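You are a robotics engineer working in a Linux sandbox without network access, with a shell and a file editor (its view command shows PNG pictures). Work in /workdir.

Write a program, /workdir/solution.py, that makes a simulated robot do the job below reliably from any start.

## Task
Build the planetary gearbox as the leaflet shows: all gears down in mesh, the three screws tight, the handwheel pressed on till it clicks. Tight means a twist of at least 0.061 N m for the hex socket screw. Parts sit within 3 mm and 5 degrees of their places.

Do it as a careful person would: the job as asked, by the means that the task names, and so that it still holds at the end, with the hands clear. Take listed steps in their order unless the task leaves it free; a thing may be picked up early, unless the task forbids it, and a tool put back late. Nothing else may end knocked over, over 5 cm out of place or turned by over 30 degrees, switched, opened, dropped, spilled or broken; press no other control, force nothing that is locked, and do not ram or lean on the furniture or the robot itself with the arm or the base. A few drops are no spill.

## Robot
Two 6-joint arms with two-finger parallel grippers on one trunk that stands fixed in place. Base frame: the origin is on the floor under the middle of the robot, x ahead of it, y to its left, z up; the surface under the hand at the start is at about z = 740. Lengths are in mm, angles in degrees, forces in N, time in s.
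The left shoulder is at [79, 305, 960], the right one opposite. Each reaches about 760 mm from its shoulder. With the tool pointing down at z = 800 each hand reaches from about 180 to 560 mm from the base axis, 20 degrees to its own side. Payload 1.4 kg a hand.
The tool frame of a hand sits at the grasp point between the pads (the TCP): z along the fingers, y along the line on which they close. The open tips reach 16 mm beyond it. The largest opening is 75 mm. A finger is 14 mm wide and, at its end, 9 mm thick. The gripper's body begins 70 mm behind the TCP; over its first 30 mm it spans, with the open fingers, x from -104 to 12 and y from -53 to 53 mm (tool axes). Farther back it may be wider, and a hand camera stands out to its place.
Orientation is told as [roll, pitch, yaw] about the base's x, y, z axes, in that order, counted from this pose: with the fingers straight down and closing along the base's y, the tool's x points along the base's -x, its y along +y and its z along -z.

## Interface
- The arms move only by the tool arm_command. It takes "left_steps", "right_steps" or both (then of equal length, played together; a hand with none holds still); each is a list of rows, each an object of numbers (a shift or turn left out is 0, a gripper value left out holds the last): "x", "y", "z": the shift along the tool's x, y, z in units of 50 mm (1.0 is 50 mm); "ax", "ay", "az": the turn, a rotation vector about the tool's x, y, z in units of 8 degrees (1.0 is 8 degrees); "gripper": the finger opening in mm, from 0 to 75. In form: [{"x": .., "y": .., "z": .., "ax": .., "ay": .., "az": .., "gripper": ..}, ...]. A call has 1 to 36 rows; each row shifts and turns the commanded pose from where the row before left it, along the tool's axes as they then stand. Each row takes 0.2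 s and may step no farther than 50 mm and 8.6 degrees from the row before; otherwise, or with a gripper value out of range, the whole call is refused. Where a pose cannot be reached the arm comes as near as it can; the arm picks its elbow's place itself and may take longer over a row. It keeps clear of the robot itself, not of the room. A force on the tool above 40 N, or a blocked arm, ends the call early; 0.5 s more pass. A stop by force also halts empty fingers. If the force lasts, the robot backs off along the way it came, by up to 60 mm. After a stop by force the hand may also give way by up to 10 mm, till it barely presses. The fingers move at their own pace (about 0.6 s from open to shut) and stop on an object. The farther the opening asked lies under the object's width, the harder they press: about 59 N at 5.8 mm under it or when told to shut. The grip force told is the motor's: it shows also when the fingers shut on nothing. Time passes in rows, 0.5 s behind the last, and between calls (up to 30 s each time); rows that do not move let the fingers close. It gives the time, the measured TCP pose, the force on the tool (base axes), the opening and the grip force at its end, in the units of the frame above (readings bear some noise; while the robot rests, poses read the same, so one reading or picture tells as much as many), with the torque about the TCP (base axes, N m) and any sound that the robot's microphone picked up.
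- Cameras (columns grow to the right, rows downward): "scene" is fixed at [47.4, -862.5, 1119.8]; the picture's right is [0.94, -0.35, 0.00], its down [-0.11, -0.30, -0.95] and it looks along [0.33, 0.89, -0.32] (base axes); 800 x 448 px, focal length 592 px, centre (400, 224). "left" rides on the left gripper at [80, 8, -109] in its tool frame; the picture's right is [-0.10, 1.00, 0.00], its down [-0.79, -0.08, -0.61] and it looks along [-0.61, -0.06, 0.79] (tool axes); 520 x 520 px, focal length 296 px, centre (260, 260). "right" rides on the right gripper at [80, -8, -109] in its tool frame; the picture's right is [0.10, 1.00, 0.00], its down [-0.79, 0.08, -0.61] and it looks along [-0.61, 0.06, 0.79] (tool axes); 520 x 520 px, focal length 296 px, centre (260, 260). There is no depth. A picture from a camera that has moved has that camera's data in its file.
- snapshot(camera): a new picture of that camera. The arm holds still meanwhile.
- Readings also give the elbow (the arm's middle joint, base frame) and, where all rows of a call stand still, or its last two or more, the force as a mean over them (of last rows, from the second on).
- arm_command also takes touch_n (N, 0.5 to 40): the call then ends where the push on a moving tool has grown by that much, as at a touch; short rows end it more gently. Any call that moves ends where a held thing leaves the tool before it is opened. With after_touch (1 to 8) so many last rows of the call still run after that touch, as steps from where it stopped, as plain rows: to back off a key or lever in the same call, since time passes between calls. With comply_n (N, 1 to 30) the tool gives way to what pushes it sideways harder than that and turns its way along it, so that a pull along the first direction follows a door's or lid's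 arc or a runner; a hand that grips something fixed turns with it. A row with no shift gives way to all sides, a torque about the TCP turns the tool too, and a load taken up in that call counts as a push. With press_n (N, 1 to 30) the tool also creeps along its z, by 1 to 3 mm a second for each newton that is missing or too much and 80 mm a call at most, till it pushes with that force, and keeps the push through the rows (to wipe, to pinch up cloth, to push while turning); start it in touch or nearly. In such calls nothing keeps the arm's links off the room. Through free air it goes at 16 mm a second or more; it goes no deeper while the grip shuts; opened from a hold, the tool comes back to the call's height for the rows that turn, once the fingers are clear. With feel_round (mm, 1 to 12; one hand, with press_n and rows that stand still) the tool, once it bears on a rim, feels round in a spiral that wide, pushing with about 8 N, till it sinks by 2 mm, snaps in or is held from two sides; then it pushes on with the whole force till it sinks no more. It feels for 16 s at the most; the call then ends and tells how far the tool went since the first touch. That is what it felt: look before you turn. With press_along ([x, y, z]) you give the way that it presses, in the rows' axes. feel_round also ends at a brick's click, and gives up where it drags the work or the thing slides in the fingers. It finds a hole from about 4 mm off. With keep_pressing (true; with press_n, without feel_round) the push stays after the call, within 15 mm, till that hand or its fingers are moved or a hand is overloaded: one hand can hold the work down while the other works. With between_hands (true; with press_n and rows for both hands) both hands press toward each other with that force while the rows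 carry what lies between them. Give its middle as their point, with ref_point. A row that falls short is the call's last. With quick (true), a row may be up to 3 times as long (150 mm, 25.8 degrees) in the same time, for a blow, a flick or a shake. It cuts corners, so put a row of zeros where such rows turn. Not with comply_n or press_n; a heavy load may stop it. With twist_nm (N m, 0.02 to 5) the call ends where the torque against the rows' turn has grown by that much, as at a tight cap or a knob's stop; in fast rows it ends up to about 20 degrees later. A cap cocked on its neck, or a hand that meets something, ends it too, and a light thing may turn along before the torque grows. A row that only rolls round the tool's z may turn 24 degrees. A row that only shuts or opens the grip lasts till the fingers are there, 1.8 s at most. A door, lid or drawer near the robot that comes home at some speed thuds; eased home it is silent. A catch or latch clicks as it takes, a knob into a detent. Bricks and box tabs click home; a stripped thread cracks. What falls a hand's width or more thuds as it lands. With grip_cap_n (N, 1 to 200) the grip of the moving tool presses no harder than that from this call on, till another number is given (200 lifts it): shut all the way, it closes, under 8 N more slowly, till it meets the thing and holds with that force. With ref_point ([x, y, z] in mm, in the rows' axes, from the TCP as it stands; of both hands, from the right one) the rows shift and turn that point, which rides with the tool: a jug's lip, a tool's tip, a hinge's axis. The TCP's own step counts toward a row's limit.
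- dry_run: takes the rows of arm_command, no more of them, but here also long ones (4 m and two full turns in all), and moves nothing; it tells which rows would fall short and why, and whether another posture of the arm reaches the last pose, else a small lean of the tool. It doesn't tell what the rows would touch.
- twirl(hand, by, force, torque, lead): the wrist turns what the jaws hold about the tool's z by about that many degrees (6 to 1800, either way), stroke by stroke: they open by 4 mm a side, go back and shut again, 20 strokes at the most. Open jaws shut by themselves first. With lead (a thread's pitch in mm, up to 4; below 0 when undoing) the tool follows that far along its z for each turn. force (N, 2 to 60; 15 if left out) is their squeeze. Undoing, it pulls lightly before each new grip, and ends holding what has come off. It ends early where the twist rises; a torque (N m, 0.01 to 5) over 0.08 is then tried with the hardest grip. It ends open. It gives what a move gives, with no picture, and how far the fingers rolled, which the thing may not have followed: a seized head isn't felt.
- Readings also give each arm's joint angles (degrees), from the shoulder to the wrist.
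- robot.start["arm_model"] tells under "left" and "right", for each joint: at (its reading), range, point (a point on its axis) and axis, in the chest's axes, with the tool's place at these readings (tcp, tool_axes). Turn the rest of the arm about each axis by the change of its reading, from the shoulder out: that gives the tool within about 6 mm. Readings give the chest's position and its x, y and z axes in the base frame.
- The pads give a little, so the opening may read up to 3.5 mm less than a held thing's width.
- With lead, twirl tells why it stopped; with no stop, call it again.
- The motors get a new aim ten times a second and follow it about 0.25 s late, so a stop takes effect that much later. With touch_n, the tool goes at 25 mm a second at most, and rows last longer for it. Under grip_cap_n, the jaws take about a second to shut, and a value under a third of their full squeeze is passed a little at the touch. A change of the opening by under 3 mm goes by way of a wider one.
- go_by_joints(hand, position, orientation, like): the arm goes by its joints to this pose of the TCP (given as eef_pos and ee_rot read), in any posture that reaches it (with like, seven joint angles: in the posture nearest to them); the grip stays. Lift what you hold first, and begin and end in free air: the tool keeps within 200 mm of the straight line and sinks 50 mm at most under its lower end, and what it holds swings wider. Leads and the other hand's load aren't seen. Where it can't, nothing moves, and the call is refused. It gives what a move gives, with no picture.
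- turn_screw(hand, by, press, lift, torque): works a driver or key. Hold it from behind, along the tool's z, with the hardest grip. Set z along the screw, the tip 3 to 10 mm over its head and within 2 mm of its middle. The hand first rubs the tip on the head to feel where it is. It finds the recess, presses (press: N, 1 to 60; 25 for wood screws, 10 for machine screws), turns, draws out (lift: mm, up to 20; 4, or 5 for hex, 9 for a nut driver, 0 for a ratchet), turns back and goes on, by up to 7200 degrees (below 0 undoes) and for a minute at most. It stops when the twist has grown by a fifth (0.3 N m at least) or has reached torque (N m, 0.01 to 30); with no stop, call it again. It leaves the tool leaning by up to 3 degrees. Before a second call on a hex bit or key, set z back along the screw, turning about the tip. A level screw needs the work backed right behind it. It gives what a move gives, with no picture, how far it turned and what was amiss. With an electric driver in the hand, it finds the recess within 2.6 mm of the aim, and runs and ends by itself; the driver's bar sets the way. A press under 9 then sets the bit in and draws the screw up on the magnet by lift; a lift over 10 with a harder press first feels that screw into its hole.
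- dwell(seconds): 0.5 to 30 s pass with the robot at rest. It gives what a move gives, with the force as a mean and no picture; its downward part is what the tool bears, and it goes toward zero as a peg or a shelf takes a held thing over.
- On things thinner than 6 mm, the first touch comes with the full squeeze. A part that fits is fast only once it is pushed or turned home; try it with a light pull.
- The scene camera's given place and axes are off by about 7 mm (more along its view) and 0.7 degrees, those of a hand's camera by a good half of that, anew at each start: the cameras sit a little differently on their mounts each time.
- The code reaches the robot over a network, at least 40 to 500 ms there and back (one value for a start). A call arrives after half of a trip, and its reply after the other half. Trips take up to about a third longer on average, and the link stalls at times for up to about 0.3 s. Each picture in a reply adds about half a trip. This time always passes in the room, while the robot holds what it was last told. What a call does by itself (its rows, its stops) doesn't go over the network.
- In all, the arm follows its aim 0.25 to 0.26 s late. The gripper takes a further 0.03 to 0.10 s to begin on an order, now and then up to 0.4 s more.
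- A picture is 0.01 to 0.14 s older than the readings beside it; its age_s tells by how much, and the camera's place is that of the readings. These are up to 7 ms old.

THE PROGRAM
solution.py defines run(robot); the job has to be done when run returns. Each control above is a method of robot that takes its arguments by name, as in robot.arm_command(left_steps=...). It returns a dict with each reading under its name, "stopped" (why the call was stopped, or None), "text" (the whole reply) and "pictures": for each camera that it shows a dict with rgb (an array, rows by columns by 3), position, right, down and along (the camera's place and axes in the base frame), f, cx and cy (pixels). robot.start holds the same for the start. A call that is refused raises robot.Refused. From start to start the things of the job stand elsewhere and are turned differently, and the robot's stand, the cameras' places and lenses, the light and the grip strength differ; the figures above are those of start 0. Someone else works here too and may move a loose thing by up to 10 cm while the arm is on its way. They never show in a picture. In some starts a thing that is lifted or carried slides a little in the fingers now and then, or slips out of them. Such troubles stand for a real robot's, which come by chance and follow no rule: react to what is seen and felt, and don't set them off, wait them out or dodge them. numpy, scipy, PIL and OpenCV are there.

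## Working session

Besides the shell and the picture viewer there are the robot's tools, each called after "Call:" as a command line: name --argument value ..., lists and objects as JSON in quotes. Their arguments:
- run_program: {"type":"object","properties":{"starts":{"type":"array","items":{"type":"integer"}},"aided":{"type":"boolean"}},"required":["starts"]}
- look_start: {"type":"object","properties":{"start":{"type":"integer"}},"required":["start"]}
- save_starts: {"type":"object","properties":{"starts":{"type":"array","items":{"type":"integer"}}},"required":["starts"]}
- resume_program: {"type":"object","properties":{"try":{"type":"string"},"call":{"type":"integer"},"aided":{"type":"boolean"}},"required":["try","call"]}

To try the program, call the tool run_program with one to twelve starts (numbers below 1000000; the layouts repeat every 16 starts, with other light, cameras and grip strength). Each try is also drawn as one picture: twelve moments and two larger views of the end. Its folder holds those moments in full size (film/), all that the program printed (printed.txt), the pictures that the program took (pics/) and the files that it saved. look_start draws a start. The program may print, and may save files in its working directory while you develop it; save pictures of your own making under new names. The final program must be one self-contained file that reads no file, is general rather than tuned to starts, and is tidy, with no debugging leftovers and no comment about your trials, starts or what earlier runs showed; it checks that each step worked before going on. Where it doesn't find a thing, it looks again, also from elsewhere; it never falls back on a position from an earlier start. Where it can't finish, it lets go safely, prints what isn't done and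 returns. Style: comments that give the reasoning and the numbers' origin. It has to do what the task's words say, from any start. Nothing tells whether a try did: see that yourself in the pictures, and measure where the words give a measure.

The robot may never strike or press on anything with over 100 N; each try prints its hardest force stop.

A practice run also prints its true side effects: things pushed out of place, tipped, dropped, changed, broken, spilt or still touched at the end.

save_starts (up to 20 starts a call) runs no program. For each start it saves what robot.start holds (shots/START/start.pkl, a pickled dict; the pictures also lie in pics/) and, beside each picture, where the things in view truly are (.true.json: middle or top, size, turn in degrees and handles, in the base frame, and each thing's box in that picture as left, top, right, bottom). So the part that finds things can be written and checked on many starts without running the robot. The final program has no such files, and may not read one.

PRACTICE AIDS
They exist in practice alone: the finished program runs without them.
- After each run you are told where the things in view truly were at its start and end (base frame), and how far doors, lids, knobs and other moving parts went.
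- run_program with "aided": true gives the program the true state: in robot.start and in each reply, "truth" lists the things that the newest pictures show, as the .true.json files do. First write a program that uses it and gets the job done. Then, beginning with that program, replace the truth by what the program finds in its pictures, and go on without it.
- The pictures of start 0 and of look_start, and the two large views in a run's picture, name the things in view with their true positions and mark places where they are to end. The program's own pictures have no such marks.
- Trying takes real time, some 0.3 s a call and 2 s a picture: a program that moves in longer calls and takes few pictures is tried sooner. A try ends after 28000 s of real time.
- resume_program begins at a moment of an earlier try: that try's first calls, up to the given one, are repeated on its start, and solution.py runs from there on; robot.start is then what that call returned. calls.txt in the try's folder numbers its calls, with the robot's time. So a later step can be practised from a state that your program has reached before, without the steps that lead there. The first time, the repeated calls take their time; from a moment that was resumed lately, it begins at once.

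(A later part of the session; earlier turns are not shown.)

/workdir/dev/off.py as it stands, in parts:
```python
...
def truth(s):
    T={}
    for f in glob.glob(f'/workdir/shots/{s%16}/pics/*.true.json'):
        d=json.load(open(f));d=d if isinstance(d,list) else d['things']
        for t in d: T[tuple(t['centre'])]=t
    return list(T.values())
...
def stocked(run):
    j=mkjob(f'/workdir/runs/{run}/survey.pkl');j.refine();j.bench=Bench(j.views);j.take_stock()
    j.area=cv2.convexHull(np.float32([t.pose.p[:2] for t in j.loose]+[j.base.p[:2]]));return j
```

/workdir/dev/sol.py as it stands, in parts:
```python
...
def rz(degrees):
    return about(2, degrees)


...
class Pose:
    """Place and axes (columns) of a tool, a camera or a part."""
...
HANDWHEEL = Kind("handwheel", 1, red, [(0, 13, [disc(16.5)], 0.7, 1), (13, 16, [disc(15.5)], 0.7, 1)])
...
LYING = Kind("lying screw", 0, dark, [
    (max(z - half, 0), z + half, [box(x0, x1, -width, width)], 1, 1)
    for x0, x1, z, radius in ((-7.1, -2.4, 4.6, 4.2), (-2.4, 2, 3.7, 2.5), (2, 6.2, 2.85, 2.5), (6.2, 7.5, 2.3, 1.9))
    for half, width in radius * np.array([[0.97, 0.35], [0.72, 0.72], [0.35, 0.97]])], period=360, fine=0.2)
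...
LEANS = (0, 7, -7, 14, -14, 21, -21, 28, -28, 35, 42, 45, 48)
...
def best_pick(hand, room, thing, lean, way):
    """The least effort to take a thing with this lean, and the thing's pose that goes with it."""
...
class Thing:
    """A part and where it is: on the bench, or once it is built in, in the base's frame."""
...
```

```bash
cd /workdir; cat src/30_parts.py; sed -n 355,400p runs/030_start155/log.txt | cut -c1-200
```

```text
# ---------------------------------------------------------------- the parts
# Sizes were measured in close pictures. A part's own frame lies in the middle of its underside;
# its x goes through a tooth (through a gap of the ring, along an arm of the keeper).

def disc(radius, x=0.0, y=0.0):
    return circle(radius, 0, 40)[:, :2] + [x, y]


def box(x0, x1, y0, y1):
    return np.array([[x0, y0], [x1, y0], [x1, y1], [x0, y1]], float)


def toothed(count, flank):
    """Outline of a gear; flank lists (radius, half width) from a tooth's foot to its tip."""
    radii, widths = np.array(flank, float).T
    angles = np.degrees(widths / radii)
    angles = np.concatenate([-angles, angles[::-1]]) + np.arange(count)[:, None] * 360.0 / count
    return polar(np.concatenate([radii, radii[::-1]]), angles)[..., :2].reshape(-1, 2)


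def three_arms(length, half_width, hub):
    end = polar(half_width, np.arange(-90, 91, 45.0))[:, :2] + [length - half_width, 0]
    root = np.degrees(np.arcsin(half_width / hub))
    arm = np.vstack([end, polar(hub, np.linspace(root, 120 - root, 3))[:, :2]])
    return np.vstack([arm @ rz(angle)[:2, :2].T for angle in POST_ANGLES])


def channels(rgb, sigma=0.6):
    return np.moveaxis(blur(rgb, sigma) + 6, -1, 0)


def blue(rgb):
    r, g, b = channels(rgb)
    return np.maximum(b - 0.7 * r - 0.5 * g, 0)


def yellow(rgb):
    r, g, b = channels(rgb)
    return np.maximum(np.minimum(g, 1.8 * r - g) - 1.2 * b, 0) * ramp(g / r, 0.64, 0.74) * ramp(b / g, 0.6, 0.46)


def orange(rgb):
    r, g, b = channels(rgb)
    return np.maximum(r - 0.9 * g - 0.6 * b, 0) * ramp(g / r, 0.8, 0.7) * ramp(b / g, 0.9, 0.75)


def red(rgb):
    r, g, b = channels(rgb)
    return np.maximum(r - 1.2 * g, 0) * ramp(r / g, 1.25, 1.45) * ramp(b / g, 0.65, 0.8)


def white(rgb):
    r, g, b = channels(rgb)
    return np.maximum(np.minimum(r, 3 * b - 2 * r), 0)


def bright(rgb):
    return np.log(channels(rgb, 0.4).mean(0) / 6)


def dark(rgb):
    """How much darker a spot is than what lies round it."""
    r = channels(rgb, 0.4)[0]
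    return 1 - r / cv2.morphologyEx(blur(r, 1.0), cv2.MORPH_CLOSE, np.ones((25, 25), np.uint8))


@lru_cache(maxsize=None)
def evened(tint):
    """A tint against its strongest value nearby, which takes out the fingers' shadows."""
    def even(rgb):
        image = tint(rgb).astype(np.float32)
        return image / (blur(cv2.dilate(image, np.ones((9, 9), np.uint8)), 2.2) + 6)
    return tint if tint in (bright, dark) else even


class Kind:
    """A kind of part: a stack of prisms (bottom, top, outlines, shade of the side, shade of the top)."""

    def __init__(self, name, count, tint, layers, period=0.0, margin=3.0, fine=0.25):
        self.name, self.count, self.tint, self.layers = name, count, tint, layers
        self.period = period            # the turn after which it looks the same; 0 if it is round
        self.margin, self.fine = margin, fine
        self.height = max(layer[1] for layer in layers)
        self.middle = (self.height + min(layer[0] for layer in layers)) / 2
        self.radius = max(np.linalg.norm(np.vstack(layer[2]), axis=1).max() for layer in layers)

    def hull(self, pose, grown=0.0):
        rims = [circle(np.linalg.norm(np.vstack(outlines), axis=1).max() + grown, z, 16)
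                for bottom, top, outlines, _, _ in self.layers for z in (0 if bottom == top else bottom, top)]
        return pose.at(np.vstack(rims))

    def solids(self, pose, grown=0.0):
        """Convex solids that together cover the part; the ring and the keeper leave room to look past them."""
        if self.radius < 30:
            return [self.hull(pose, grown)]
        if self.period < 120:
            pieces = [np.vstack([polar(r, a + np.array([0, 10, 20])) for r in (46 - grown, 57.5 + grown)])
                      for a in range(0, 360, 20)]
        else:
            arm = np.column_stack([box(-5, 54 + grown, -10 - grown, 10 + grown), np.zeros(4)])
            pieces = [arm @ rz(angle).T for angle in POST_ANGLES]
        return [pose.at(np.vstack([piece, piece + UP * self.height])) for piece in pieces]

    def draw(self, eye, yaw, half, step):
        """The part's tops, its sides and its surroundings, as a camera at eye casts them on the plane at mid-height."""
        size = 2 * round(half / step) + 1
        canvas = np.zeros((2 * size, 2 * size, 3), np.uint8)
        slope = flat(eye) / max(eye[2] - self.height, 1.0)
        for bottom, top, outlines, side, face in self.layers:
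            outlines = [points @ rz(yaw)[:2, :2].T for points in outlines]
            for z in np.linspace(bottom, top, 1 + int(np.ceil((top - bottom) * slope / max(step, 0.5)))):
                grow = (eye[2] - self.height / 2) / (eye[2] - z)
                cast = [np.rint((((points - eye[:2]) * grow + eye[:2]) * 2 / step + size - 0.5) * 16).astype(np.int32)
                        for points in outlines]
                cv2.fillPoly(canvas, cast, (int(250 * face), 0, 1) if z == top else (0, int(250 * side), 1), shift=4)
        shades = cv2.resize(canvas[..., :2].astype(np.float32) / 250, (size, size), interpolation=cv2.INTER_AREA)
        support = cv2.distanceTransform(1 - canvas[::2, ::2, 2], cv2.DIST_L2, 3) <= self.margin / step
        return shades, support.astype(np.float32)

    def match(self, view, image, mask, pose, reach, step, yaws, gain=1.0):
        """The best of the poses near this one, by correlation over what is not hidden.

        How bright the sides are against the tops depends on the light: gain is the factor on the
        sides' shade, and the result tells in .gain which one would have fitted best.
        """
        eye = pose.inverse().at(view.camera.p)
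        plane = pose @ Pose([0, 0, self.height / 2])
        half = self.radius + self.margin + 1 + self.height / 2 * min(flat(eye) / max(eye[2] - self.height, 1), 3)
        wide = (round(half / step) + round(reach / step) + 1) * step
        patch = view.from_above(image, plane, wide, step)
        seen = (view.from_above(mask, plane, wide, step) > 0.99).astype(np.float32)
        patch = patch * seen / max(float((patch * seen).max()), 1e-6)

        def total(a, b):
            return cv2.matchTemplate(a, b, cv2.TM_CCORR)
        results = []
        for yaw in yaws:
            faces, support = self.draw(eye, yaw, half, step)
            faces = blur(faces, 0.9 / view.scale(pose.p) / step)
            shades = (faces[..., 0] + gain * faces[..., 1]) * support
            n, both = total(seen, support) + 1e-3, total(patch, shades)
            found, wanted = total(patch, support), total(seen, shades)
            spread = (total(patch * patch, support) - found ** 2 / n) * (total(seen, shades ** 2) - wanted ** 2 / n)
            share = wanted / shades.sum()
            scores = (both - found * wanted / n) / np.sqrt(np.maximum(spread, 0) + (0.004 * n) ** 2) * (share > 0.2)
            column, row, score = peak(scores)
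            results.append((score, column, row, share[round(row), round(column)], yaw, faces, support))
        best = int(np.argmax([result[0] for result in results]))
        score, column, row, share, yaw, faces, support = results[best]
        if 0 < best < len(yaws) - 1:
            a, c = results[best - 1][0], results[best + 1][0]
            yaw += (yaws[1] - yaws[0]) * 0.5 * (a - c) / min(a - 2 * score + c, -1e-9)
        window = np.s_[round(row):round(row) + len(support), round(column):round(column) + len(support)]
        used = seen[window] * support > 0
        tops, sides, _ = np.linalg.lstsq(np.column_stack([faces[used], support[used]]), patch[window][used], rcond=None)[0]
        middle = (len(scores) - 1) / 2
        pose = pose @ Pose([(column - middle) * step, (row - middle) * step, 0], rz(yaw))
        pose.score, pose.share, pose.gain = score, float(share), float(np.clip(sides / max(tops, 1e-3), 0.3, 2.2))
        return pose

    def fit(self, view, pose, reach=6.0, hidden=(), any_yaw=True, coarse=False):
        """The part's pose in a view, sought in the plane of the given one; with .score and visible .share."""
        image, mask = view.tinted(evened(self.tint)), view.free_of(hidden).astype(np.float32)
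        step = max(0.8 / view.scale(pose.p), self.radius / 60, reach / 60)
        count = int(np.ceil(np.radians(self.period) * self.radius / max(2 * step, 1.2))) if any_yaw else 0
        count = min(count, 20)
        yaws = np.arange(count) * self.period / count if count > 1 else [0.0]
        pose = self.match(view, image, mask, pose, reach, step, yaws)
        if coarse:
            return pose
        notch = self.period / count if count > 1 else min(self.period / 6, 3.0)
        for spread in (notch, 0, notch / 2):
            pose = self.match(view, image, mask, pose, max(2 * step, 1.0), self.fine,
                              [-spread, 0, spread] if spread else [0.0], pose.gain)
        return pose


def gear(count, flank, end, height, side, more=(), taper=2.5):
    """The layers of a gear. Its teeth taper toward both faces, from this flank to that at the end."""
    between = (np.array(flank) + end) / 2
    levels = (0, taper / 2, taper, height / 2, height - taper, height - taper / 2, height)
    return [(bottom, top, [*map(disc, more[:1] if top <= height / 2 else more[-1:]), toothed(count, shape)], side, 1)
            for bottom, top, shape in zip(levels, levels[1:], (end, between, flank, flank, between, end))]


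PLANET = Kind("planet", 3, blue, gear(18, [(15.1, 1.9), (18, 1.55), (19.2, 0.6)], [(15.1, 1.15), (16.6, 0.45), (18.2, 0.25)],
                                      14, 0.5, (11, 7), 3.3), period=20)
SUN = Kind("sun gear", 1, yellow, gear(12, [(9.4, 1.5), (12, 1.35), (13.6, 0.65)], [(9.4, 1.2), (11.4, 0.6), (12.9, 0.3)], 14, 0.9)
           + [(14, 26, [disc(4.8)], 0.9, 1), (26, 38, [disc(4)], 0.9, 1)], period=30)
RING = Kind("ring gear", 1, orange, gear(48, [(46.4, 2.3), (48, 1.75), (50.5, 0.85)], [(47.1, 2.7), (48.6, 2.4), (50.5, 1.2)],
                                         15, 0.5, (57,)), period=7.5, fine=0.4)
KEEPER = Kind("keeper", 1, white, [
    (0, 8, [three_arms(54, 8, 13.5), disc(5.4)] + [disc(2.75, *polar(30, a)[:2]) for a in POST_ANGLES], 0.5, 1)],
    period=120, fine=0.3)
HANDWHEEL = Kind("handwheel", 1, red, [(0, 13, [disc(16.5)], 0.7, 1), (13, 16, [disc(15.5)], 0.7, 1)])
# A bearing's steel mirrors its surroundings; the dark seal between its rings is what shows steadily.
BEARING = Kind("bearing", 3, bright, [(7, 7, [disc(11), disc(4.2)], 1, 1), (6.6, 6.6, [disc(9.25), disc(6)], 0.2, 0.2)],
               margin=0, fine=0.2)
SCREW = Kind("screw", 3, dark, [(0, 0.7, [disc(1.6)], 1, 1), (0.7, 1.4, [disc(2.1)], 1, 1), (1.4, 10, [disc(2.5)], 1, 1),
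                                (10, 14.5, [disc(4.1)], 1, 1), (14.5, 15, [disc(3.7)], 1, 1)], fine=0.2)
# A screw that has fallen over rests on its head's edge and its tip, which points along x and 11.5 degrees down.
LYING = Kind("lying screw", 0, dark, [
    (max(z - half, 0), z + half, [box(x0, x1, -width, width)], 1, 1)
    for x0, x1, z, radius in ((-7.1, -2.4, 4.6, 4.2), (-2.4, 2, 3.7, 2.5), (2, 6.2, 2.85, 2.5), (6.2, 7.5, 2.3, 1.9))
    for half, width in radius * np.array([[0.97, 0.35], [0.72, 0.72], [0.35, 0.97]])], period=360, fine=0.2)
STOOD_UP = Pose([7.5, 0, 2.2], ry(-78.5))       # the frame of the standing screw in that of the lying one
PARTS = (BEARING, SUN, PLANET, RING, KEEPER, SCREW, HANDWHEEL)

# The board that carries the bearings and the key's holder; its frame lies on the bench under the key.
BOARD_SIDES = (-57, 39, -33, 176)
BOARD_TOP, PEG_SHOULDER, PEG_TOP, HOLDER_TOP, HANDLE_BOTTOM, HANDLE_TOP = 12.0, 18.0, 23.0, 60.0, 108.0, 135.0
PEGS = [(15.0, 55.0 + 46 * k) for k in range(3)]
HANDLE = Kind("key", 1, red, [(0, HANDLE_TOP - HANDLE_BOTTOM, [box(-36, 36, -10, 10)], 0.7, 1)], period=180, fine=1.0)
BOARD = Kind("board", 1, dark, [
    (0, BOARD_TOP, [box(*BOARD_SIDES)], 1, 0),
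    (BOARD_TOP, BOARD_TOP, [disc(2.8, -31, 75 + 38 * k) for k in range(3)], 1, 1),
    (BOARD_TOP, PEG_SHOULDER, [disc(6, *peg) for peg in PEGS], 0.8, 0.8),
    (PEG_SHOULDER, PEG_TOP, [disc(3.5, *peg) for peg in PEGS], 0.8, 0.8),
    (BOARD_TOP, HOLDER_TOP, [disc(10.5)], 0.7, 0.7)], period=360, fine=1.0)


WOOD = np.array([155.0, 135.0, 96.0])       # the bench's colour, as a mean over many cameras and lights


def wood(rgb):
    r, g, b = channels(rgb, 1.0)
    return (b < 0.86 * g) & (b > 0.42 * g) & (g > 0.72 * r) & (g < r)


def wood_gains(views):
    """The factors on a camera's channels that give the bench its usual colour."""
    pixels = np.vstack([view.rgb[wood(view.rgb) * view.free > 0] for view in views] + [[WOOD]])
    return (WOOD / np.median(pixels, 0)).astype(np.float32)


def wood_level(view):
    """How bright the bench is in this picture."""
    return float(np.median(np.append(view.rgb[..., 0][view.tinted(wood) > 0], 150)))


def blobs(mask):
    """Middle, area and longest extent (pixels) of each patch in a mask."""
    _, _, stats, middles = cv2.connectedComponentsWithStats(mask.astype(np.uint8))
    return zip(middles[1:], stats[1:, 4], stats[1:, 2:4].max(1))


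def hunches(view, kind, z):
    """Places where a patch of the right colour and size suggests a part that stands at height z."""
    image = view.tinted(kind.tint) * view.free
    if kind is BEARING:
        r, _, b = channels(view.rgb)
        steel = ((b > 0.8 * r) & (r > 60)).astype(np.uint8)
        mask = cv2.morphologyEx(steel, cv2.MORPH_CLOSE, np.ones((5, 5))) * view.free
    elif kind is SCREW:
        mask = (image > 0.55) & (view.tinted(white) < 60)
    elif kind is KEEPER:
        mask = image > 0.7 * wood_level(view)
    else:
        mask = image > 12
    for middle, area, extent in blobs(mask):
        place = view.locate(middle, z + kind.height / 2)
        size = view.scale(place) * np.hypot(2 * kind.radius, kind.height)
        if 0.4 * size < extent < 1.7 * size and area > 0.03 * size ** 2 and flat(place - view.camera.p) < 620:
            yield Pose([place[0], place[1], z])


def grain(rgb):
    r = channels(rgb, 0.7)[0]
    return np.abs(r / blur(r, 2.0) - 1)


def surroundings(view, kind, pose):
    """The pixels round a part that show wood, and their share of all that lies round it."""
    around = pose.at(np.vstack([circle(kind.radius + gap, 0) for gap in (6, 12)]))
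    pixels = view.project(around[view.shows(around, view.free_of([kind.hull(pose, 2)]))])
    wooden = pixels[sample(view.tinted(wood), pixels) > 0.5]
    return wooden, len(wooden) / max(len(pixels), 9)


def sightings(view, kind, z):
    """The parts of one kind that a view shows, roughly, if they stand at height z."""
    if kind not in view.sighted:
        view.sighted[kind] = []
        for guess in hunches(view, kind, z):
            if kind is HANDLE or surroundings(view, kind, guess)[1] > 0.4:      # the leaflet's drawings are on white
                pose = kind.fit(view, guess, 0.8 * kind.radius + 2, coarse=True)
                if pose.score > (0.52 if kind is SCREW else 0.6) and pose.share > 0.45:     # a screw may be lying
                    weight = (pose.score - 0.5) * pose.share * min(view.scale(pose.p), 1.0)
                    view.sighted[kind].append((view.project(pose.at([0, 0, kind.middle])), pose, weight))
    found = []
    for pixel, first, weight in view.sighted[kind]:         # the calibration may have changed since
        pose = Pose(view.locate(pixel, z + kind.middle) - UP * kind.middle, first.R)
        pose.view, pose.share, pose.weight = view, first.share, weight
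        found.append(pose)
    return found


def agree(poses, within):
    """Merge sightings of the same thing; those that most pictures bear out come first."""
    groups = []
    for pose in sorted(poses, key=lambda pose: -pose.weight):
        group = next((group for group in groups if flat(group[0].p - pose.p) < within), None)
        if group is None:
            groups.append([pose])
        else:
            group.append(pose)
    merged = []
    for group in groups:
        weights = np.array([pose.weight for pose in group])
        pose = Pose(np.average([pose.p for pose in group], 0, weights ** 2), group[0].R)
        pose.weight, pose.group = weights.sum(), group
        merged.append(pose)
    return sorted(merged, key=lambda pose: -pose.weight)


def judge_screw(views, place, hidden, believed=SCREW):
    """Whether a dark spot is more like a standing or a lying screw in all the nearest views: kind and pose."""
    views = [view for view in views if view.shows(SCREW.hull(place), view.free_of(hidden)).mean() > 0.4]
    views = sorted(views, key=lambda view: -view.scale(place.p))[:6]

    def trial(kind, yaw):
        fits = [kind.fit(view, Pose(place.p, rz(yaw)), 7, hidden, any_yaw=False, coarse=True) for view in views]
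        shares = [fit.share ** 2 for fit in fits] + [0.03]
        pose = Pose(np.average([fit.p for fit in fits] + [place.p], 0, shares), rz(yaw))
        pose.score = np.average([fit.score for fit in fits] + [0], weights=shares) - 0.04 * (kind is not believed)
        return kind, pose
    options = [trial(LYING, yaw) for yaw in range(0, 360, 24)]
    best = max(options, key=lambda option: option[1].score)[1]
    options += [trial(LYING, best.yaw + step) for step in (-12, -6, 6, 12)] + [trial(SCREW, 0)]
    kind, pose = max(options, key=lambda option: option[1].score)
    # Knots look much like screws, but are less black; so do slots in the plywood of other kits, but it has no grain.
    core = pose.at(circle(2, kind.middle, 8))
    black = np.median([np.nan_to_num(sample(view.tinted(dark), view.project(core))).max() for view in views] or [0])
    grainy = np.median(np.hstack([sample(view.tinted(grain), surroundings(view, kind, pose)[0]) for view in views] + [0]))
    pose.weight = 0.01 + ramp(pose.score, 0.6, 0.95) ** 2 * ramp(black, 0.35, 0.6) * ramp(grainy, 0.003, 0.015)
    note("   judged", kind.name, pose.p, pose.yaw, pose.score, max(o[1].score for o in options if o[0] is not kind), grainy * 100, black, len(views))
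    return kind, pose
   # 64 held
 held [-2.4 -0.6 25.8] [1.4 -0.7 0.0] 0.00 0.98 0.50 6.50
   # 65 held
 held [-2.8 -0.5 25.8] [0.4 0.2 0.0] 0.00 0.97 0.51 6.50
 base [0.6 1.0 -1.0] 0.00 [0.1 0.1] 61 0
 keeper [-0.4 0.8 26.5] 0.54 0.86 0.64
   # 66 held
 held [-2.8 -0.7 25.8] [0.0 -0.3 -0.0] 0.00 0.93 0.50 6.50
 base [0.1 0.8 -0.3] -0.00 [0.1 0.0] 59 0
 keeper [-0.4 1.0 26.5] 0.03 0.84 0.49
 @ trial [0.2 -1.1 44.3 -0.4 -0.4 0.1] [0.4 0.6 0.5 -0.4 0.0 0.0]
 @ in [0.9 0.0 30.8 -0.3 -0.4 0.1] [0.6 -0.4 0.8] aside [0.0 0.0 0.0] 0 0 0.40
 @ on [-0.2 0.2 26.3 -0.2 -0.3 -0.2] [-1.1 -1.3 7.3]
 base [-1.4 0.4 1.4] 0.00 [0.1 0.1] 62 0
 keeper [-0.7 0.7 26.5] -0.36 0.79 0.74
   # 67 after
 built screw [-1.1 -0.5 0.0] 0.00 0.96 1.00
== screw [583.2 -229.2 740.0] relay right -21 0.55 0.18 5.36 1.26 t 652.90
   judged screw [584.4 -230.1 740.0] 0.00 0.88 0.65 3.37 0.85 1
 refind screw [1.2 -1.1 0.0] 0.00 0.92 1.00 False
   # 68 find
 touch [1.3 0.2 -1.6] [0.4 -0.3 0.0] [0.8 -0.1 3.5] 11.59 0
 refind screw [3.3 4.7 0.0] 0.00 0.21 1.00 False
   # 69 find
!! trouble the screw is not where it was
 spot [-0.3 -1.8 -1.2] 0.97
 base [2.2 -0.9 -1.3] 0.00 [0.0 -0.1] 60 0
 keeper [0.3 0.2 26.5] -0.36 0.79 1.00
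board [503.4 -255.8 740.0] 0.00 [508.6 -256.1 740.0] -1.00 0.89 [509.4 -254.2 740.0] -0.86 0.90 [509.9 -254.5 740.0] -0.94 0.90 [508.6 -251.5 740.0] -1.15 0.90
   judged screw [447.6 495.7 740.0] 0.00 0.68 0.60 0.54 0.72 6
   judged screw [508.2 494.2 740.0] 0.00 0.68 0.61 0.37 0.82 6
   judged lying screw [460.1 625.3 740.0] 6.00 0.70 0.57 0.33 0.83 5
   judged lying screw [481.4 633.6 740.0] -120.00 0.66 0.63 1.04 0.62 5
   judged lying screw [507.0 624.0 740.0] -6.00 0.75 0.63 0.37 0.83 5
   judged lying screw [640.1 -282.7 740.0] 132.00 0.65 0.51 2.03 0.72 4
   judged screw [434.6 -419.2 740.0] 0.00 0.44 0.40 2.24 0.38 6
stock handwheel [597.7 -98.1 740.0] 2.41 0.00
stock lying screw [640.1 -282.7 740.0] 0.02 132.00
!! trouble no hand can take the lying screw
 spot [-1.9 -1.5 0.1] 0.97
 base [-0.2 0.0 0.2] -0.00 [0.1 -0.1] 62 0
 keeper [0.5 0.2 26.5] -0.03 0.79 1.00
board [501.4 -258.3 740.0] 0.00 [507.5 -256.5 740.0] -1.16 0.88 [509.5 -254.1 740.0] -0.79 0.90 [510.0 -254.3 740.0] -0.91 0.90 [508.5 -251.6 740.0] -1.16 0.90
   judged screw [508.7 493.9 740.0] 0.00 0.66 0.60 0.37 0.85 6
   judged screw [447.9 495.5 740.0] 0.00 0.67 0.60 0.58 0.73 6
   judged lying screw [460.6 625.2 740.0] 0.00 0.73 0.56 0.30 0.85 5
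```

```bash
cd /workdir; cat dev/t72.py; cat dev/off.py | head -80; cd dev; python3 t72.py 2>&1 | tail -3
```

```text
from sn import *
ims=[];cols,w,S=map(int,sys.argv[1].split(','))
for a in sys.argv[2:]:
    run,idx=a.split(':');D=snaps(glob.glob('/workdir/runs/*_start'+run)[-1].split('/')[-1] if '_' not in run else run)
    for i in map(int,idx.split(',')):
        d=D[i];im=crop(d,w,S);cv2.putText(im,f"{run} {i} {d['tag']}",(3,14),0,.5,(0,255,255),1)
        im=(255*(im/255.)**0.8).astype(np.uint8);ims.append(im)
show(ims,cols)
from sol import *
import glob,sys
class FR:
    def __init__(s,r): s.start=r
R0=pickle.load(open('/workdir/shots/0/start.pkl','rb'))
def thaw(state):
    H={}
    for d in state['hands']:
        h=Hand(FR(R0),d['name']);h.offsets=d['offsets'];h.mount=Pose(*d['mount']);H[h.name]=h;h.sightings=[(q,Pose(p,R)) for q,p,R in d["sightings"]];h._f=d["fingers"]
    return H
def mkview(H,d):
    v=View.__new__(View);v.hand=H[d['hand']];v.raw=(d['rgb'] if 'rgb' in d else cv2.imdecode(d['jpg'],1)[...,::-1].copy());v.q=d['q'];v.opening=d['opening'];v.focal=d['focal'];v.centre=d['centre'];v.size=np.array([520,520]);v.tints={};v.sighted={}
    if 'offsets' in d: v.hand.offsets=d['offsets'];v.hand.mount=Pose(*d['mount'])
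    v.update();return v
def load(path):
    S,H,V=_load(path)
    for h in H.values():
        own=[v for v in V if v.hand is h];h.fingers=own[0],h._f
        h.gains=wood_gains(own[:4])
    return S,H,V
def _load(path):
    S=pickle.load(open(path,'rb'));H=thaw(S['state']);return S,H,[mkview(H,d) for d in S['views']]
def u8(im): return np.ascontiguousarray(np.clip(im,0,255).astype(np.uint8)[...,::-1])
def show(ims,cols,size=None,out='/workdir/view/a.png'):
    ims=[cv2.resize(i,(size,size),interpolation=cv2.INTER_CUBIC if size>i.shape[0] else cv2.INTER_AREA) if size else i for i in ims]
    ims=[np.dstack([i]*3) if i.ndim==2 else i for i in ims]
    while len(ims)%cols: ims.append(0*ims[0])
    cv2.imwrite(out,np.vstack([np.hstack(ims[i:i+cols]) for i in range(0,len(ims),cols)]))
def top(im): return np.ascontiguousarray(im.transpose(1,0,2)[::-1,::-1] if im.ndim==3 else im.T[::-1,::-1])
import json
def truth(s):
    T={}
    for f in glob.glob(f'/workdir/shots/{s%16}/pics/*.true.json'):
        d=json.load(open(f));d=d if isinstance(d,list) else d['things']
        for t in d: T[tuple(t['centre'])]=t
    return list(T.values())
def mkjob(path):
    S,H,V=load(path);j=Job(FR(R0));j.hands=[H['right'],H['left']];j.views=V;j.base=Pose(*S['state']['base']);return j

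def stocked(run):
    j=mkjob(f'/workdir/runs/{run}/survey.pkl');j.refine();j.bench=Bench(j.views);j.take_stock()
    j.area=cv2.convexHull(np.float32([t.pose.p[:2] for t in j.loose]+[j.base.p[:2]]));return j
    ims=[];cols,w,S=map(int,sys.argv[1].split(','))
                            ~~~~~~~~^^^
IndexError: list index out of range
```

```bash
cd /workdir; cat src/55_grasp.py src/50_room.py
```

```text
# ---------------------------------------------------------------- grasps

class Grip:
    """How a kind of part is held: where on the part, how wide it is there, and how high the fingertips end."""

    def __init__(self, width, tips, gap, at=0.0, ways=(0.0,), straddle=None):
        self.width, self.tips, self.at, self.ways = width, tips, at, ways
        self.opening = straddle or width + 2 * gap      # wide enough for the tips to reach the ground beside it


# at is the distance from the part's middle along its x; ways are the tool's yaws in the part's frame.
GRIPS = {
    BEARING: Grip(22, 0.5, 5),
    SUN: Grip(9.6, 16.5, 7, straddle=42),       # by the shaft: the teeth must stay free
    PLANET: Grip(39, 1.5, 6),                   # the pads close on two teeth each
    RING: Grip(10.5, 2, 7, 51.7, (90, -90)),    # by its wall; it is wider than the gripper
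    KEEPER: Grip(16, 0.7, 6, 23),               # across an arm, with the hub toward the camera
    SCREW: Grip(8.5, 10.3, 7),                  # by the head
    LYING: Grip(8.5, 0.5, 7, -1.5, (0, 180)),   # by the head, so that the shank sticks out past the fingers
    HANDWHEEL: Grip(33, 1.5, 7),
}
LEANS = (0, 7, -7, 14, -14, 21, -21, 28, -28, 35, 42, 45, 48)
BUILDING_LEAN = 21              # with more, the camera sees too little of a seat
LYING_LEAN = 42                 # with less, the gripper's body is in the way once a lying screw is upright
HOVER = 45.0


def tips_height(kind, lean):
    """How far above a part's underside the fingers end. A steep lean only moves a screw, and takes it deeper."""
    return 4.0 if kind is SCREW and lean > BUILDING_LEAN else GRIPS[kind].tips


def holding(kind, yaw, lean):
    """The tool's pose in a part's frame."""
    grip = GRIPS[kind]
    # A leaning finger ends in a corner 6.5 mm off its middle; it should meet the part 3 mm from its end, or higher.
    height = tips_height(kind, lean) + TIP * np.cos(np.radians(lean)) + 6.5 * abs(np.sin(np.radians(lean)))
    back = min(TIP - 3, (height - grip.tips - 2) / np.cos(np.radians(lean))) * np.sin(np.radians(lean))
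    return Pose(polar(-back, yaw, height) + [grip.at, 0, 0], tool_axes(yaw, lean))


def alike(kind, pose):
    """All the poses in which a part looks the same."""
    return [pose @ Pose([0, 0, 0], rz(angle)) for angle in np.arange(0, 360, kind.period or 10)]


def nearest_alike(kind, pose, yaw):
    return pose @ Pose([0, 0, 0], rz(yaw - pose.yaw + wrap(pose.yaw - yaw, kind.period or 1e-3)))


def within_reach(hand, pose):
    """High poses reach less far, so they are drawn in toward the shoulder."""
    for _ in range(25):
        if leeway(hand.joints(pose)) > 1:
            break
        pose = pose.moved(polar(-8, hand.outward(pose.p)))
    return pose


def vantage(hand, target, swing, ahead, height, lean):
    """A pose from which the camera looks at a target; as near to the wanted one as the arm gets, or None."""
    yaw = hand.outward(target) + swing
    place = target + polar(ahead, yaw, height)
    for _ in range(40):
        pose = Pose(place, tool_axes(yaw, lean))
        if hand.spare(pose) > 5:
            return pose
        if leeway(hand.joints(pose)) > 5:
            place = place + [10, 0, 0]          # too near the robot's stand
        else:
            place = place - polar(10, hand.outward(place))
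            lean = min(lean + 1.5, 25)
            yaw = heading(target - place + polar(110, yaw))
    return None


def cheapest(options, cost_of):
    """The lowest total cost and its option. Options come as (known part of the cost, option)."""
    best = np.inf, None
    for known, option in sorted(options, key=lambda pair: pair[0]):
        if known >= best[0] - 0.05:
            break
        cost = known + cost_of(option)
        if cost < best[0]:
            best = cost, option
    return best


def twist(hand, tool):
    """What it costs to have the wrist turned away from its middle."""
    return 0.4 * (wrap(tool.yaw + 180 - hand.outward(tool.p)) / 90) ** 2


def effort(hand, room, tool, openings, floor):
    """How awkward a tool pose and the way down to it are; infinite where they are not possible."""
    spare = hand.spare(tool, PUSH)
    if spare > 2:
        spare = min(spare, hand.spare(tool.moved(UP * (HOVER + 10))))
    if spare <= 2:
        return np.inf
    clear = room.clearance(tool, openings, floor)
    if clear < -1:
        return np.inf
    return 3 * ramp(spare, 14, 2) ** 2 + 6 * ramp(clear, 6, -1) ** 2


def best_pick(hand, room, thing, lean, way):
    """The least effort to take a thing with this lean, and the thing's pose that goes with it."""
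    hold, grip = holding(thing.kind, way, lean), GRIPS[thing.kind]

    def cost_of(pose):
        tool = pose @ hold
        # A screw's head stands out over the board's edge, so a finger may rest on the board beside it.
        ledge = room.footing(tool, grip.opening) * (thing.kind is SCREW and lean <= BUILDING_LEAN)
        lowest = tool.moved(UP * (ledge - tips_height(thing.kind, lean)))
        cost = effort(hand, room, lowest, (grip.width, grip.opening), pose.p[2] + ledge) + ledge / 6
        if cost < np.inf:
            cost += sum(0.7 * room.hides((tool @ hand.mount).p + UP * rise, pose) for rise in (0, HOVER))
        return cost
    return cheapest([(twist(hand, pose @ hold), pose) for pose in alike(thing.kind, thing.pose)], cost_of)


def viewpoint(hand, room, thing, tool, opening, higher):
    """A pose near this one, if possible so much higher, from which the camera sees a thing past the key."""
    steps = product(range(-120, 121, 20), (0, 20, 40, 60))
    for swing, rise in sorted(steps, key=lambda step: abs(step[0]) + abs(step[1] - higher)):
        pose = Pose(thing.p + UP * rise, rz(swing)) @ Pose(-thing.p) @ tool
        if not room.hides((pose @ hand.mount).p, thing) and (
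                swing == rise == 0 or hand.spare(pose) > 3 and room.clearance(pose, (opening,)) > 12):
            return pose
    return tool


def best_place(hand, room, kind, seats, hold, floor=0.0):
    """The least effort to set a held part on one of these seats, and that seat as the part should lie."""
    openings = GRIPS[kind].width, GRIPS[kind].width + 7
    return cheapest([(twist(hand, pose @ hold), pose) for seat in seats for pose in alike(kind, seat)],
                    lambda pose: effort(hand, room, pose @ hold, openings, floor))


def clear_way(hand, room, goal, opening, load=None):
    """Poses that lead the hand to a goal, as low as the things on the bench allow; load: points in the tool frame."""
    start = hand.pose
    points = gripper_points(opening)[::3]
    points = points if load is None else np.vstack([points, load])
    ways = []
    for z in range(int(min(start.p[2], goal.p[2])), 975, 15):
        way = [within_reach(hand, Pose([*pose.p[:2], max(z, pose.p[2])], pose.R)) for pose in (start, goal)]
        if min(leeway(hand.joints(pose)) for pose in way) < -2:
            continue
        aims = hand.rows_to(hand.joints(way[0]), hand.joints(way[1]), 20)
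        # On its way the tool sags by up to 12 mm and cuts the corners.
        clear = min(room.gaps(hand.true_pose(q).at(points) - UP * 12).min() for q in aims)
        if clear > 12:
            return way
        ways.append((clear, way))
    if not ways or max(clear for clear, _ in ways) < 0:
        raise Trouble("there is no clear way")
    return max(ways, key=lambda way: way[0])[1]

# ---------------------------------------------------------------- free room

def along_line(corners, spacing):
    """Points on a chain of straight lines, at most spacing apart."""
    corners = np.array(corners, float)
    return np.vstack([np.linspace(a, b, 2 + int(np.linalg.norm(b - a) / spacing)) for a, b in zip(corners, corners[1:])])


@lru_cache(maxsize=64)
def gripper_points(*openings):
    """Points on the gripper's underside in the tool frame (from the description and from pictures)."""
    points = []
    for opening, sign in product(openings, (1, -1)):
        for tip, knee, root in ((0, 0, 0), (7, 10, 25)):
            edge = [(7, root, -53), (7, knee, -18), (6, tip, TIP), (-6, tip, TIP), (-21, tip, -1), (-62, knee, -38),
                    (-100, knee, -66)]
            points.append((along_line(edge, 5) + [0, opening / 2, 0]) * [1, sign, 1])
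    for z in (-68, -100):
        points.append(along_line([(12, -50, z), (12, 50, z), (-104, 50, z), (-104, -50, z), (12, -50, z)], 10))
    points.append(along_line([(-45, -50, -68), (-45, 50, -68)], 10))
    points.append(circle(90, -150, 36) - [TCP_FROM_WRIST[0], 0, 0])                 # the wrist's motor
    for y in (-18, 0, 18):                                                          # the camera on its bar
        points.append(along_line([(10, y / 2, -117), (64, y, -117), (80, y, -106), (96, y, -122)], 8))
    return np.vstack(points)


class Room:
    """What stands on the bench, as upright blocks with rounded corners, and the leaflets behind them."""

    def __init__(self, backdrop, base, board):
        self.backdrop, self.board = backdrop, board
        self.blocks = np.zeros((0, 8))
        self.add_base(base)
        self.add_board(board)

    def add(self, pose, top, radius=0.0, at=(0, 0), half=(0, 0), hollow=-1e3):
        """A block in the frame of a pose: a box of these half sizes, grown by radius, with a round hollow."""
        block = [*pose.at([*at, top]), np.radians(pose.yaw), *half, radius, hollow]
        self.blocks = np.vstack([self.blocks, block])

    def add_part(self, kind, pose):
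        if kind is KEEPER:
            for angle in POST_ANGLES:
                self.add(pose @ Pose([0, 0, 0], rz(angle)), kind.height, 8, (23, 0), (23, 0))
        elif kind is RING:
            self.add(pose, kind.height, kind.radius, hollow=46)
        elif kind is SUN:
            self.add(pose, 14, kind.radius)
            self.add(pose, kind.height, 5)
        else:
            self.add(pose, kind.height, kind.radius)

    def add_base(self, base):
        self.add(base, DISC_TOP, DISC_RADIUS)
        self.add(base, POST_TOP, 3)
        for angle in POST_ANGLES:
            self.add(base, POST_TOP, 4, polar(POST_CIRCLE, angle)[:2])

    def add_board(self, board):
        self.add(board, BOARD_TOP, 0, (-9, 71.5), (48, 104.5))
        self.add(board, HOLDER_TOP, 10.5)
        self.add(board, HANDLE_TOP, 0, half=(36, 10))
        for peg in PEGS:
            self.add(board, PEG_SHOULDER, 6, peg)
            self.add(board, PEG_TOP, 3.5, peg)

    def gaps(self, points, floor=0.0, filled=False):
        """Distance from each point to the nearest thing that is higher than floor; below 0 inside it."""
        blocks = self.blocks[self.blocks[:, 2] > floor + 0.5]
        x, y, top, yaw, half_x, half_y, radius, hollow = blocks.T
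        hollow = hollow - 1e3 * filled
        dx, dy = points[:, :1] - x, points[:, 1:2] - y
        u = np.abs(dx * np.cos(yaw) + dy * np.sin(yaw)) - half_x
        v = np.abs(dy * np.cos(yaw) - dx * np.sin(yaw)) - half_y
        beside = np.hypot(np.maximum(u, 0), np.maximum(v, 0)) + np.minimum(np.maximum(u, v), 0) - radius
        beside, above = np.maximum(beside, hollow - np.hypot(dx, dy)), points[:, 2:] - top
        gaps = np.hypot(np.maximum(beside, 0), np.maximum(above, 0)) + np.minimum(np.maximum(beside, above), 0)
        # The leaflets lean back by about 32 degrees from the upright.
        before = np.interp(points[:, 1], *self.backdrop) - points[:, 0]
        return np.minimum(gaps.min(1), 0.85 * before + 0.53 * (points[:, 2] - TABLE))

    def on_board(self, place, margin=0.0):
        x, y, _ = self.board.inverse().at(place)
        return BOARD_SIDES[0] + margin < x < BOARD_SIDES[1] - margin and BOARD_SIDES[2] + margin < y < BOARD_SIDES[3] - margin

    def footing(self, tool, opening):
        """The height over the bench at which open fingertips meet the ground: one may come down on the board."""
        return BOARD_TOP * any(self.on_board(tool.at([0, side * (opening / 2 + 4.5), TIP]), 2) for side in (1, -1))

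    def hides(self, eye, thing):
        """Whether the key or its holder stands between a camera and a thing."""
        x, y, z = self.board.inverse().at(np.linspace(thing.at([0, 0, 7]), eye, 60)).T
        handle = (np.abs(x) < 42) & (np.abs(y) < 16) & (z > HANDLE_BOTTOM - 6) & (z < HANDLE_TOP + 6)
        return bool(np.any(handle | (np.hypot(x, y) < 14) & (z < HOLDER_TOP + 3)))

    def clearance(self, tool, openings, floor=0.0):
        """How free a gripper is at this pose. Its upper parts are less well known and must keep farther off."""
        points = gripper_points(*openings)
        return float(np.min(self.gaps(tool.at(points), floor) - 5 * ramp(points[:, 2], -20, -60)))


class Bench:
    """A map of where the views show bare wood, and where the white leaflets begin behind the parts."""
    STEP, MIDDLE, HALF = 5.0, Pose([600, 0, TABLE]), 700

    def __init__(self, views):
        def laid_flat(view, mask):
            return view.from_above(mask.astype(np.float32) * view.free, self.MIDDLE, self.HALF, self.STEP)
        seen = sum(laid_flat(view, view.free) for view in views)
        self.wood = sum(laid_flat(view, view.tinted(wood)) for view in views) / np.maximum(seen, 1)
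        paper = sum(laid_flat(view, view.tinted(white) > 0.9 * wood_level(view)) for view in views)
        ticks = np.arange(len(seen)) * self.STEP - self.HALF
        sheets = (paper > self.wood * seen) & (ticks + self.MIDDLE.p[0] > 400)
        sheets = cv2.morphologyEx(sheets.astype(np.uint8), cv2.MORPH_CLOSE, np.ones((7, 7)))
        sheets = cv2.morphologyEx(sheets, cv2.MORPH_OPEN, np.ones((15, 7)))         # wider than any part
        front = np.argmax(sheets, 1)
        # A leaflet stands on the bench; pale floor beyond the bench's end has no wood before it.
        standing = sheets.any(1) & (self.wood[np.arange(len(front)), front - 8] > 0.5)
        standing = cv2.blur(standing[:, None].astype(np.float32), (1, 21))[:, 0] > 0.45
        front = np.where(standing & sheets.any(1), ticks[front] + self.MIDDLE.p[0], 1200.0)
        self.backdrop = ticks, cv2.erode(front[:, None], np.ones((5, 1)))[:, 0] - self.STEP

    def bare(self, points):
        return np.nan_to_num(sample(self.wood, (points[..., :2] - self.MIDDLE.p[:2] + self.HALF) / self.STEP))
```

```bash
cd /workdir/dev; cat sn.py | head -30; python3 t72.py 3,60,400 155:68,69; ls /workdir/runs/030_start155 /workdir/runs/030_start155/film
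```

```text
from off import *
K={k.name:k for k in (*PARTS,LYING)}
def snaps(run):
    out=[];f=open(f'/workdir/runs/{run}/snaps.pkl','rb')
    while 1:
        try: out.append(pickle.load(f))
        except EOFError: return out
def sview(d):
    H={n:Hand(FR(R0),n) for n in('left','right')};return mkview(H,d)
def crop(d,w=130,S=300,draw=True,at=None):
    v=sview(d);pose=Pose(*d['pose']) if d['pose'] else None;k=K.get(d['kind'])
    c=v.project(at if at is not None else pose.at([0,0,k.height/2]) if pose else v.tool.at([0,0,30]))
    M=np.array([[-S/w,0,S/2+c[0]*S/w],[0,-S/w,S/2+c[1]*S/w]]);im=cv2.warpAffine(u8(v.rgb),M,(S,S),flags=cv2.INTER_CUBIC)
    if pose and draw:
        for b,t,O,_,_ in k.layers:
            for o in O:
                p=v.project(pose.at(np.column_stack([o,0*o[:,0]+t])))@M[:,:2].T+M[:,2]
                for x,y in p[::max(1,len(p)//20) if len(p)<60 else 1]: cv2.circle(im,(int(round(x)),int(round(y))),0,(0,255,0),2 if len(p)<60 else 1)
    return im
if __name__=='__main__':
    D=snaps(sys.argv[1]);w=int(sys.argv[2]);S=int(sys.argv[3]);ims=[]
    idx=[i for a in sys.argv[5:] for i in (range(int(a.split('-')[0]),int(a.split('-')[-1])+1))]
    for i in idx:
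        if i>=len(D): continue
        im=crop(D[i],w,S);cv2.putText(im,f"{i} {D[i]['tag']}",(3,14),0,.5,(0,255,255),1);ims.append(im)
    show(ims,int(sys.argv[4]))
/workdir/runs/030_start155:
calls.txt
film
film.png
log.txt
look1033.pkl
look1122.pkl
look736.pkl
look825.pkl
look914.pkl
pics
printed.txt
snaps.pkl
solution.py
survey.pkl

/workdir/runs/030_start155/film:
00_0s.png
01_42s.png
02_86s.png
03_141s.png
04_206s.png
05_290s.png
06_405s.png
07_562s.png
08_774s.png
09_908s.png
10_1061s.png
11_1206s.png
```

View /workdir/view/a.png

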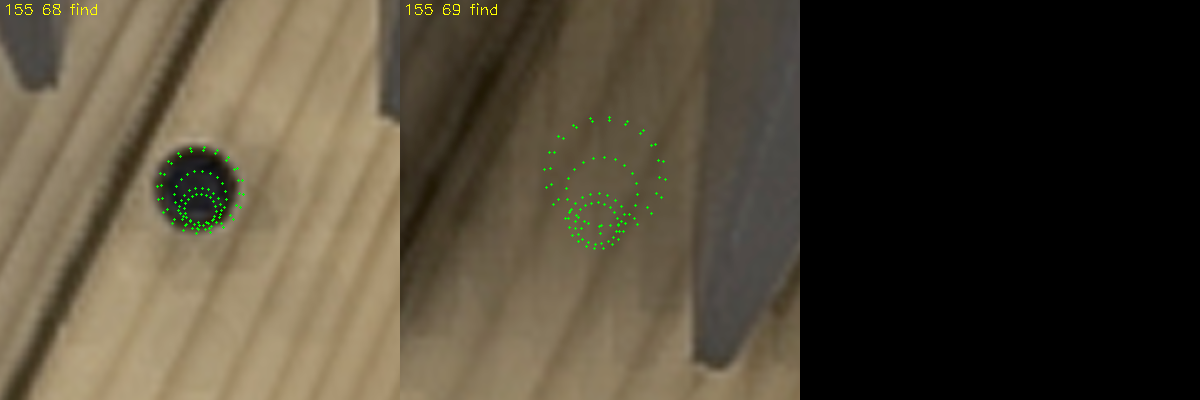

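```bash
cd /workdir/dev; python3 t72.py 2,520,520 155:68,69; tail -30 /workdir/runs/030_start155/printed.txt | cut -c1-300; grep -n "screw" /workdir/runs/030_start155/log.txt | grep -E "stock|==" | head -20; python3 - <<'E'
from off import *
for t in truth(155):
    print(t['name'],t['centre'],t.get('yaw'),t.get('tilt'))
E
```

```text
A step failed: the screw is not where it was.
A step failed: no hand can take the lying screw.
A step failed: no hand can take the lying screw.
A step failed: the lying screw is not in the fingers.
A step failed: no hand can take the lying screw.
A step failed: the lying screw is not in the fingers.
Giving up: one step failed six times.
Not done: 1 x screw to put in, 1 x handwheel to put in, 2 x screw to tighten
38:stock screw [335.1 -231.6 740.0] 0.94 0.00
39:stock screw [583.2 -229.2 740.0] 0.93 0.00
40:stock screw [500.8 97.7 740.0] 0.91 0.00
318:== screw [500.8 97.7 740.0] direct left 0 0.10 0.00 0.10 0.10 t 562.10
345:== screw [335.1 -231.6 740.0] direct right 0 0.00 0.00 0.00 0.00 t 605.30
372:== screw [583.2 -229.2 740.0] relay right -21 0.55 0.18 5.36 1.26 t 652.90
392:stock lying screw [640.1 -282.7 740.0] 0.02 132.00
406:stock lying screw [641.0 -285.1 740.0] 0.24 150.00
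419:stock lying screw [641.4 -282.3 740.0] 0.04 126.00
420:== lying screw [641.4 -282.3 740.0] relay right 35 6.94 0.45 inf 8.90 t 914.40
441:stock lying screw [643.2 -287.2 740.0] 0.20 132.00
454:stock lying screw [485.0 639.4 740.0] 0.10 84.00
455:== lying screw [485.0 639.4 740.0] direct left 45 0.11 0.46 0.56 0.81 t 1122.10
gearbox base [411.0, 16.0, 754.0] -90.0 0
ball bearing [495.0, -143.0, 755.0] -91.0 0
planet gear [384.0, 309.0, 747.0] 170.0 0
ball bearing [538.0, -111.0, 755.0] -93.0 0
planet gear [492.0, 357.0, 747.0] 61.0 0
ball bearing [505.0, -198.0, 755.0] -63.0 0
planet gear [555.0, 213.0, 747.0] -65.0 0
sun gear [433.0, -115.0, 759.0] 61.0 0
ring gear [403.0, 170.0, 747.0] 100.0 0
three-armed keeper [597.0, 78.0, 744.0] -87.0 0
hex socket screw [345.0, -221.0, 747.0] 154.0 0
hex socket screw [593.0, -216.0, 747.0] 32.0 0
hex socket screw [505.0, 108.0, 747.0] 48.0 0
handwheel [608.0, -85.0, 748.0] -18.0 0
tee handle hex key [520.0, -241.0, 813.0] 0.0 1
model plinth [471.0, 562.0, 749.0] -90.0 0
```

View /workdir/view/a.png

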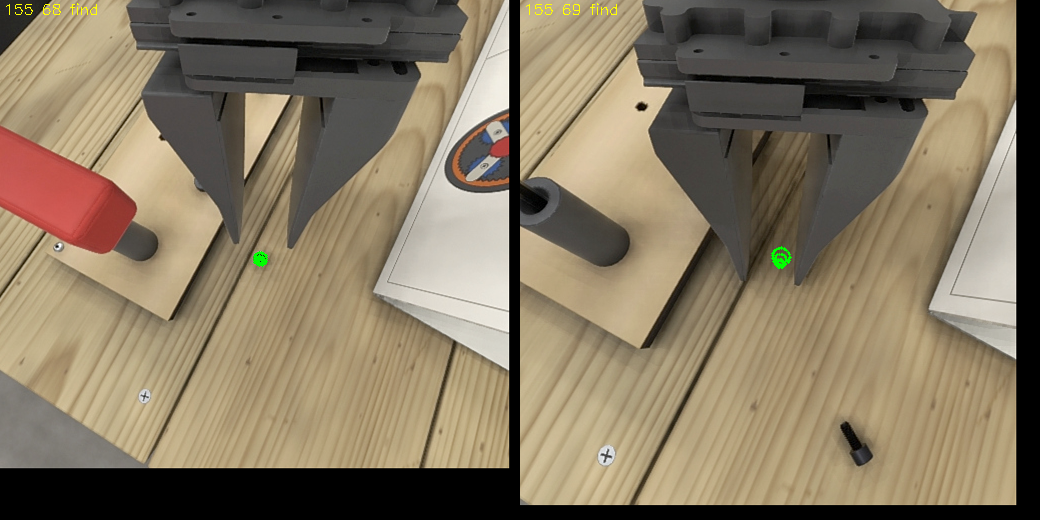

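```bash
cd /workdir/dev; sed -n 418,432p ../runs/030_start155/log.txt | cut -c1-160; cat > t76.py <<'E'
from off import *
import sol
sol.note=lambda *a:0
j=stocked('030_start155')
j.loose=[t for t in j.loose if t.kind is HANDWHEEL]
th=Thing(LYING,Pose([641,-284,740],rz(138)));j.loose.append(th)
room=j.room(th);h=j.hands[0]
for way in range(-180,180,15):
    print(way,' '.join(f"{best_pick(h,room,th,l,way)[0]:5.1f}" for l in LEANS+(-35,-42)))
print(LEANS)
E
python3 t76.py; python3 t72.py 4,200,300 155:70,71,72,73
```

```text
stock handwheel [597.1 -98.7 740.0] 2.04 0.00
stock lying screw [641.4 -282.3 740.0] 0.04 126.00
== lying screw [641.4 -282.3 740.0] relay right 35 6.94 0.45 inf 8.90 t 914.40
 refind lying screw [8.2 1.2 0.0] 4.50 0.85 1.00 False
   # 70 find
 touch [1.6 -0.2 -2.6] [-0.4 -0.8 -0.2] [-2.2 -0.8 3.9] 12.23 0
 refind lying screw [-6.2 4.1 0.0] 4.50 0.81 1.00 False
   # 71 find
 at grasp [-5.7 -3.6 -0.5]
 at grasp [0.2 0.4 1.8]
 shut 0.00 43.10 [-1.7 1.3 -1.9]
!! trouble the lying screw is not in the fingers
 spot [-1.7 -1.7 0.2] 0.97
 base [-0.2 -0.3 -0.3] 0.00 [0.0 -0.1] 63 0
 keeper [0.2 0.1 26.5] 0.22 0.78 1.00
-180   inf   inf   inf   inf   inf   inf   inf   inf   inf   inf   inf   inf   inf   inf   inf
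-165   inf   inf   inf   inf   inf   inf   inf   inf   inf   inf   inf   inf   inf   inf   inf
-150   inf   inf   inf   inf   inf   inf   inf   inf   inf   inf   inf   inf   inf   inf   inf
-135   inf   inf   inf   inf   inf   inf   inf   inf   inf   inf   inf   inf   inf   inf   inf
-120   inf   inf   inf   inf   inf   inf   inf   inf   inf   inf   inf   inf   inf   inf   inf
-105   inf   inf   inf   inf   inf   inf   inf   0.1   inf   0.5   3.7   1.9   5.8   inf   inf
-90   inf   inf   inf   inf   inf   inf   inf   inf   inf   0.1   0.1   0.1   0.1   inf   inf
-75   inf   inf   inf   inf   inf   inf   inf   inf   inf   inf   0.8   0.2   0.2   inf   inf
-60   inf   inf   inf   inf   inf   inf   inf   inf   inf   inf   inf   inf   inf   inf   inf
-45   inf   inf   inf   inf   inf   inf   inf   inf   inf   inf   inf   inf   inf   inf   inf
-30   inf   inf   inf   inf   inf   inf   inf   inf   inf   inf   inf   inf   inf   inf   inf
-15   inf   inf   inf   inf   inf   inf   6.2   inf   inf   inf   inf   inf   inf   inf   inf
0   inf   inf   inf   inf   inf   inf   inf   inf   inf   inf   inf   inf   inf   inf   inf
15   inf   inf   inf   inf   inf   inf   inf   inf   inf   inf   inf   inf   inf   inf   inf
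30   inf   inf   inf   inf   inf   inf   inf   inf   inf   inf   inf   inf   inf   inf   inf
45   inf   inf   inf   inf   inf   inf   inf   inf   inf   inf   inf   inf   inf   inf   inf
60   inf   inf   inf   inf   inf   inf   inf   inf   inf   inf   inf   inf   inf   inf   inf
75   inf   inf   inf   inf   inf   inf   inf   inf   inf   inf   inf   inf   inf   inf   inf
90   inf   inf   inf   inf   inf   inf   inf   inf   inf   inf   inf   inf   inf   inf   inf
105   inf   inf   inf   inf   inf   inf   inf   inf   1.5   inf   inf   inf   inf   1.3   1.3
120   inf   inf   inf   inf   inf   inf   inf   inf   inf   inf   inf   inf   inf   inf   inf
135   inf   inf   inf   inf   inf   inf   inf   inf   inf   inf   inf   inf   inf   inf   inf
150   inf   inf   inf   inf   inf   inf   inf   inf   inf   inf   inf   inf   inf   inf   inf
165   inf   inf   inf   inf   inf   inf   inf   inf   inf   inf   inf   inf   inf   inf   inf
(0, 7, -7, 14, -14, 21, -21, 28, -28, 35, 42, 45, 48)
```

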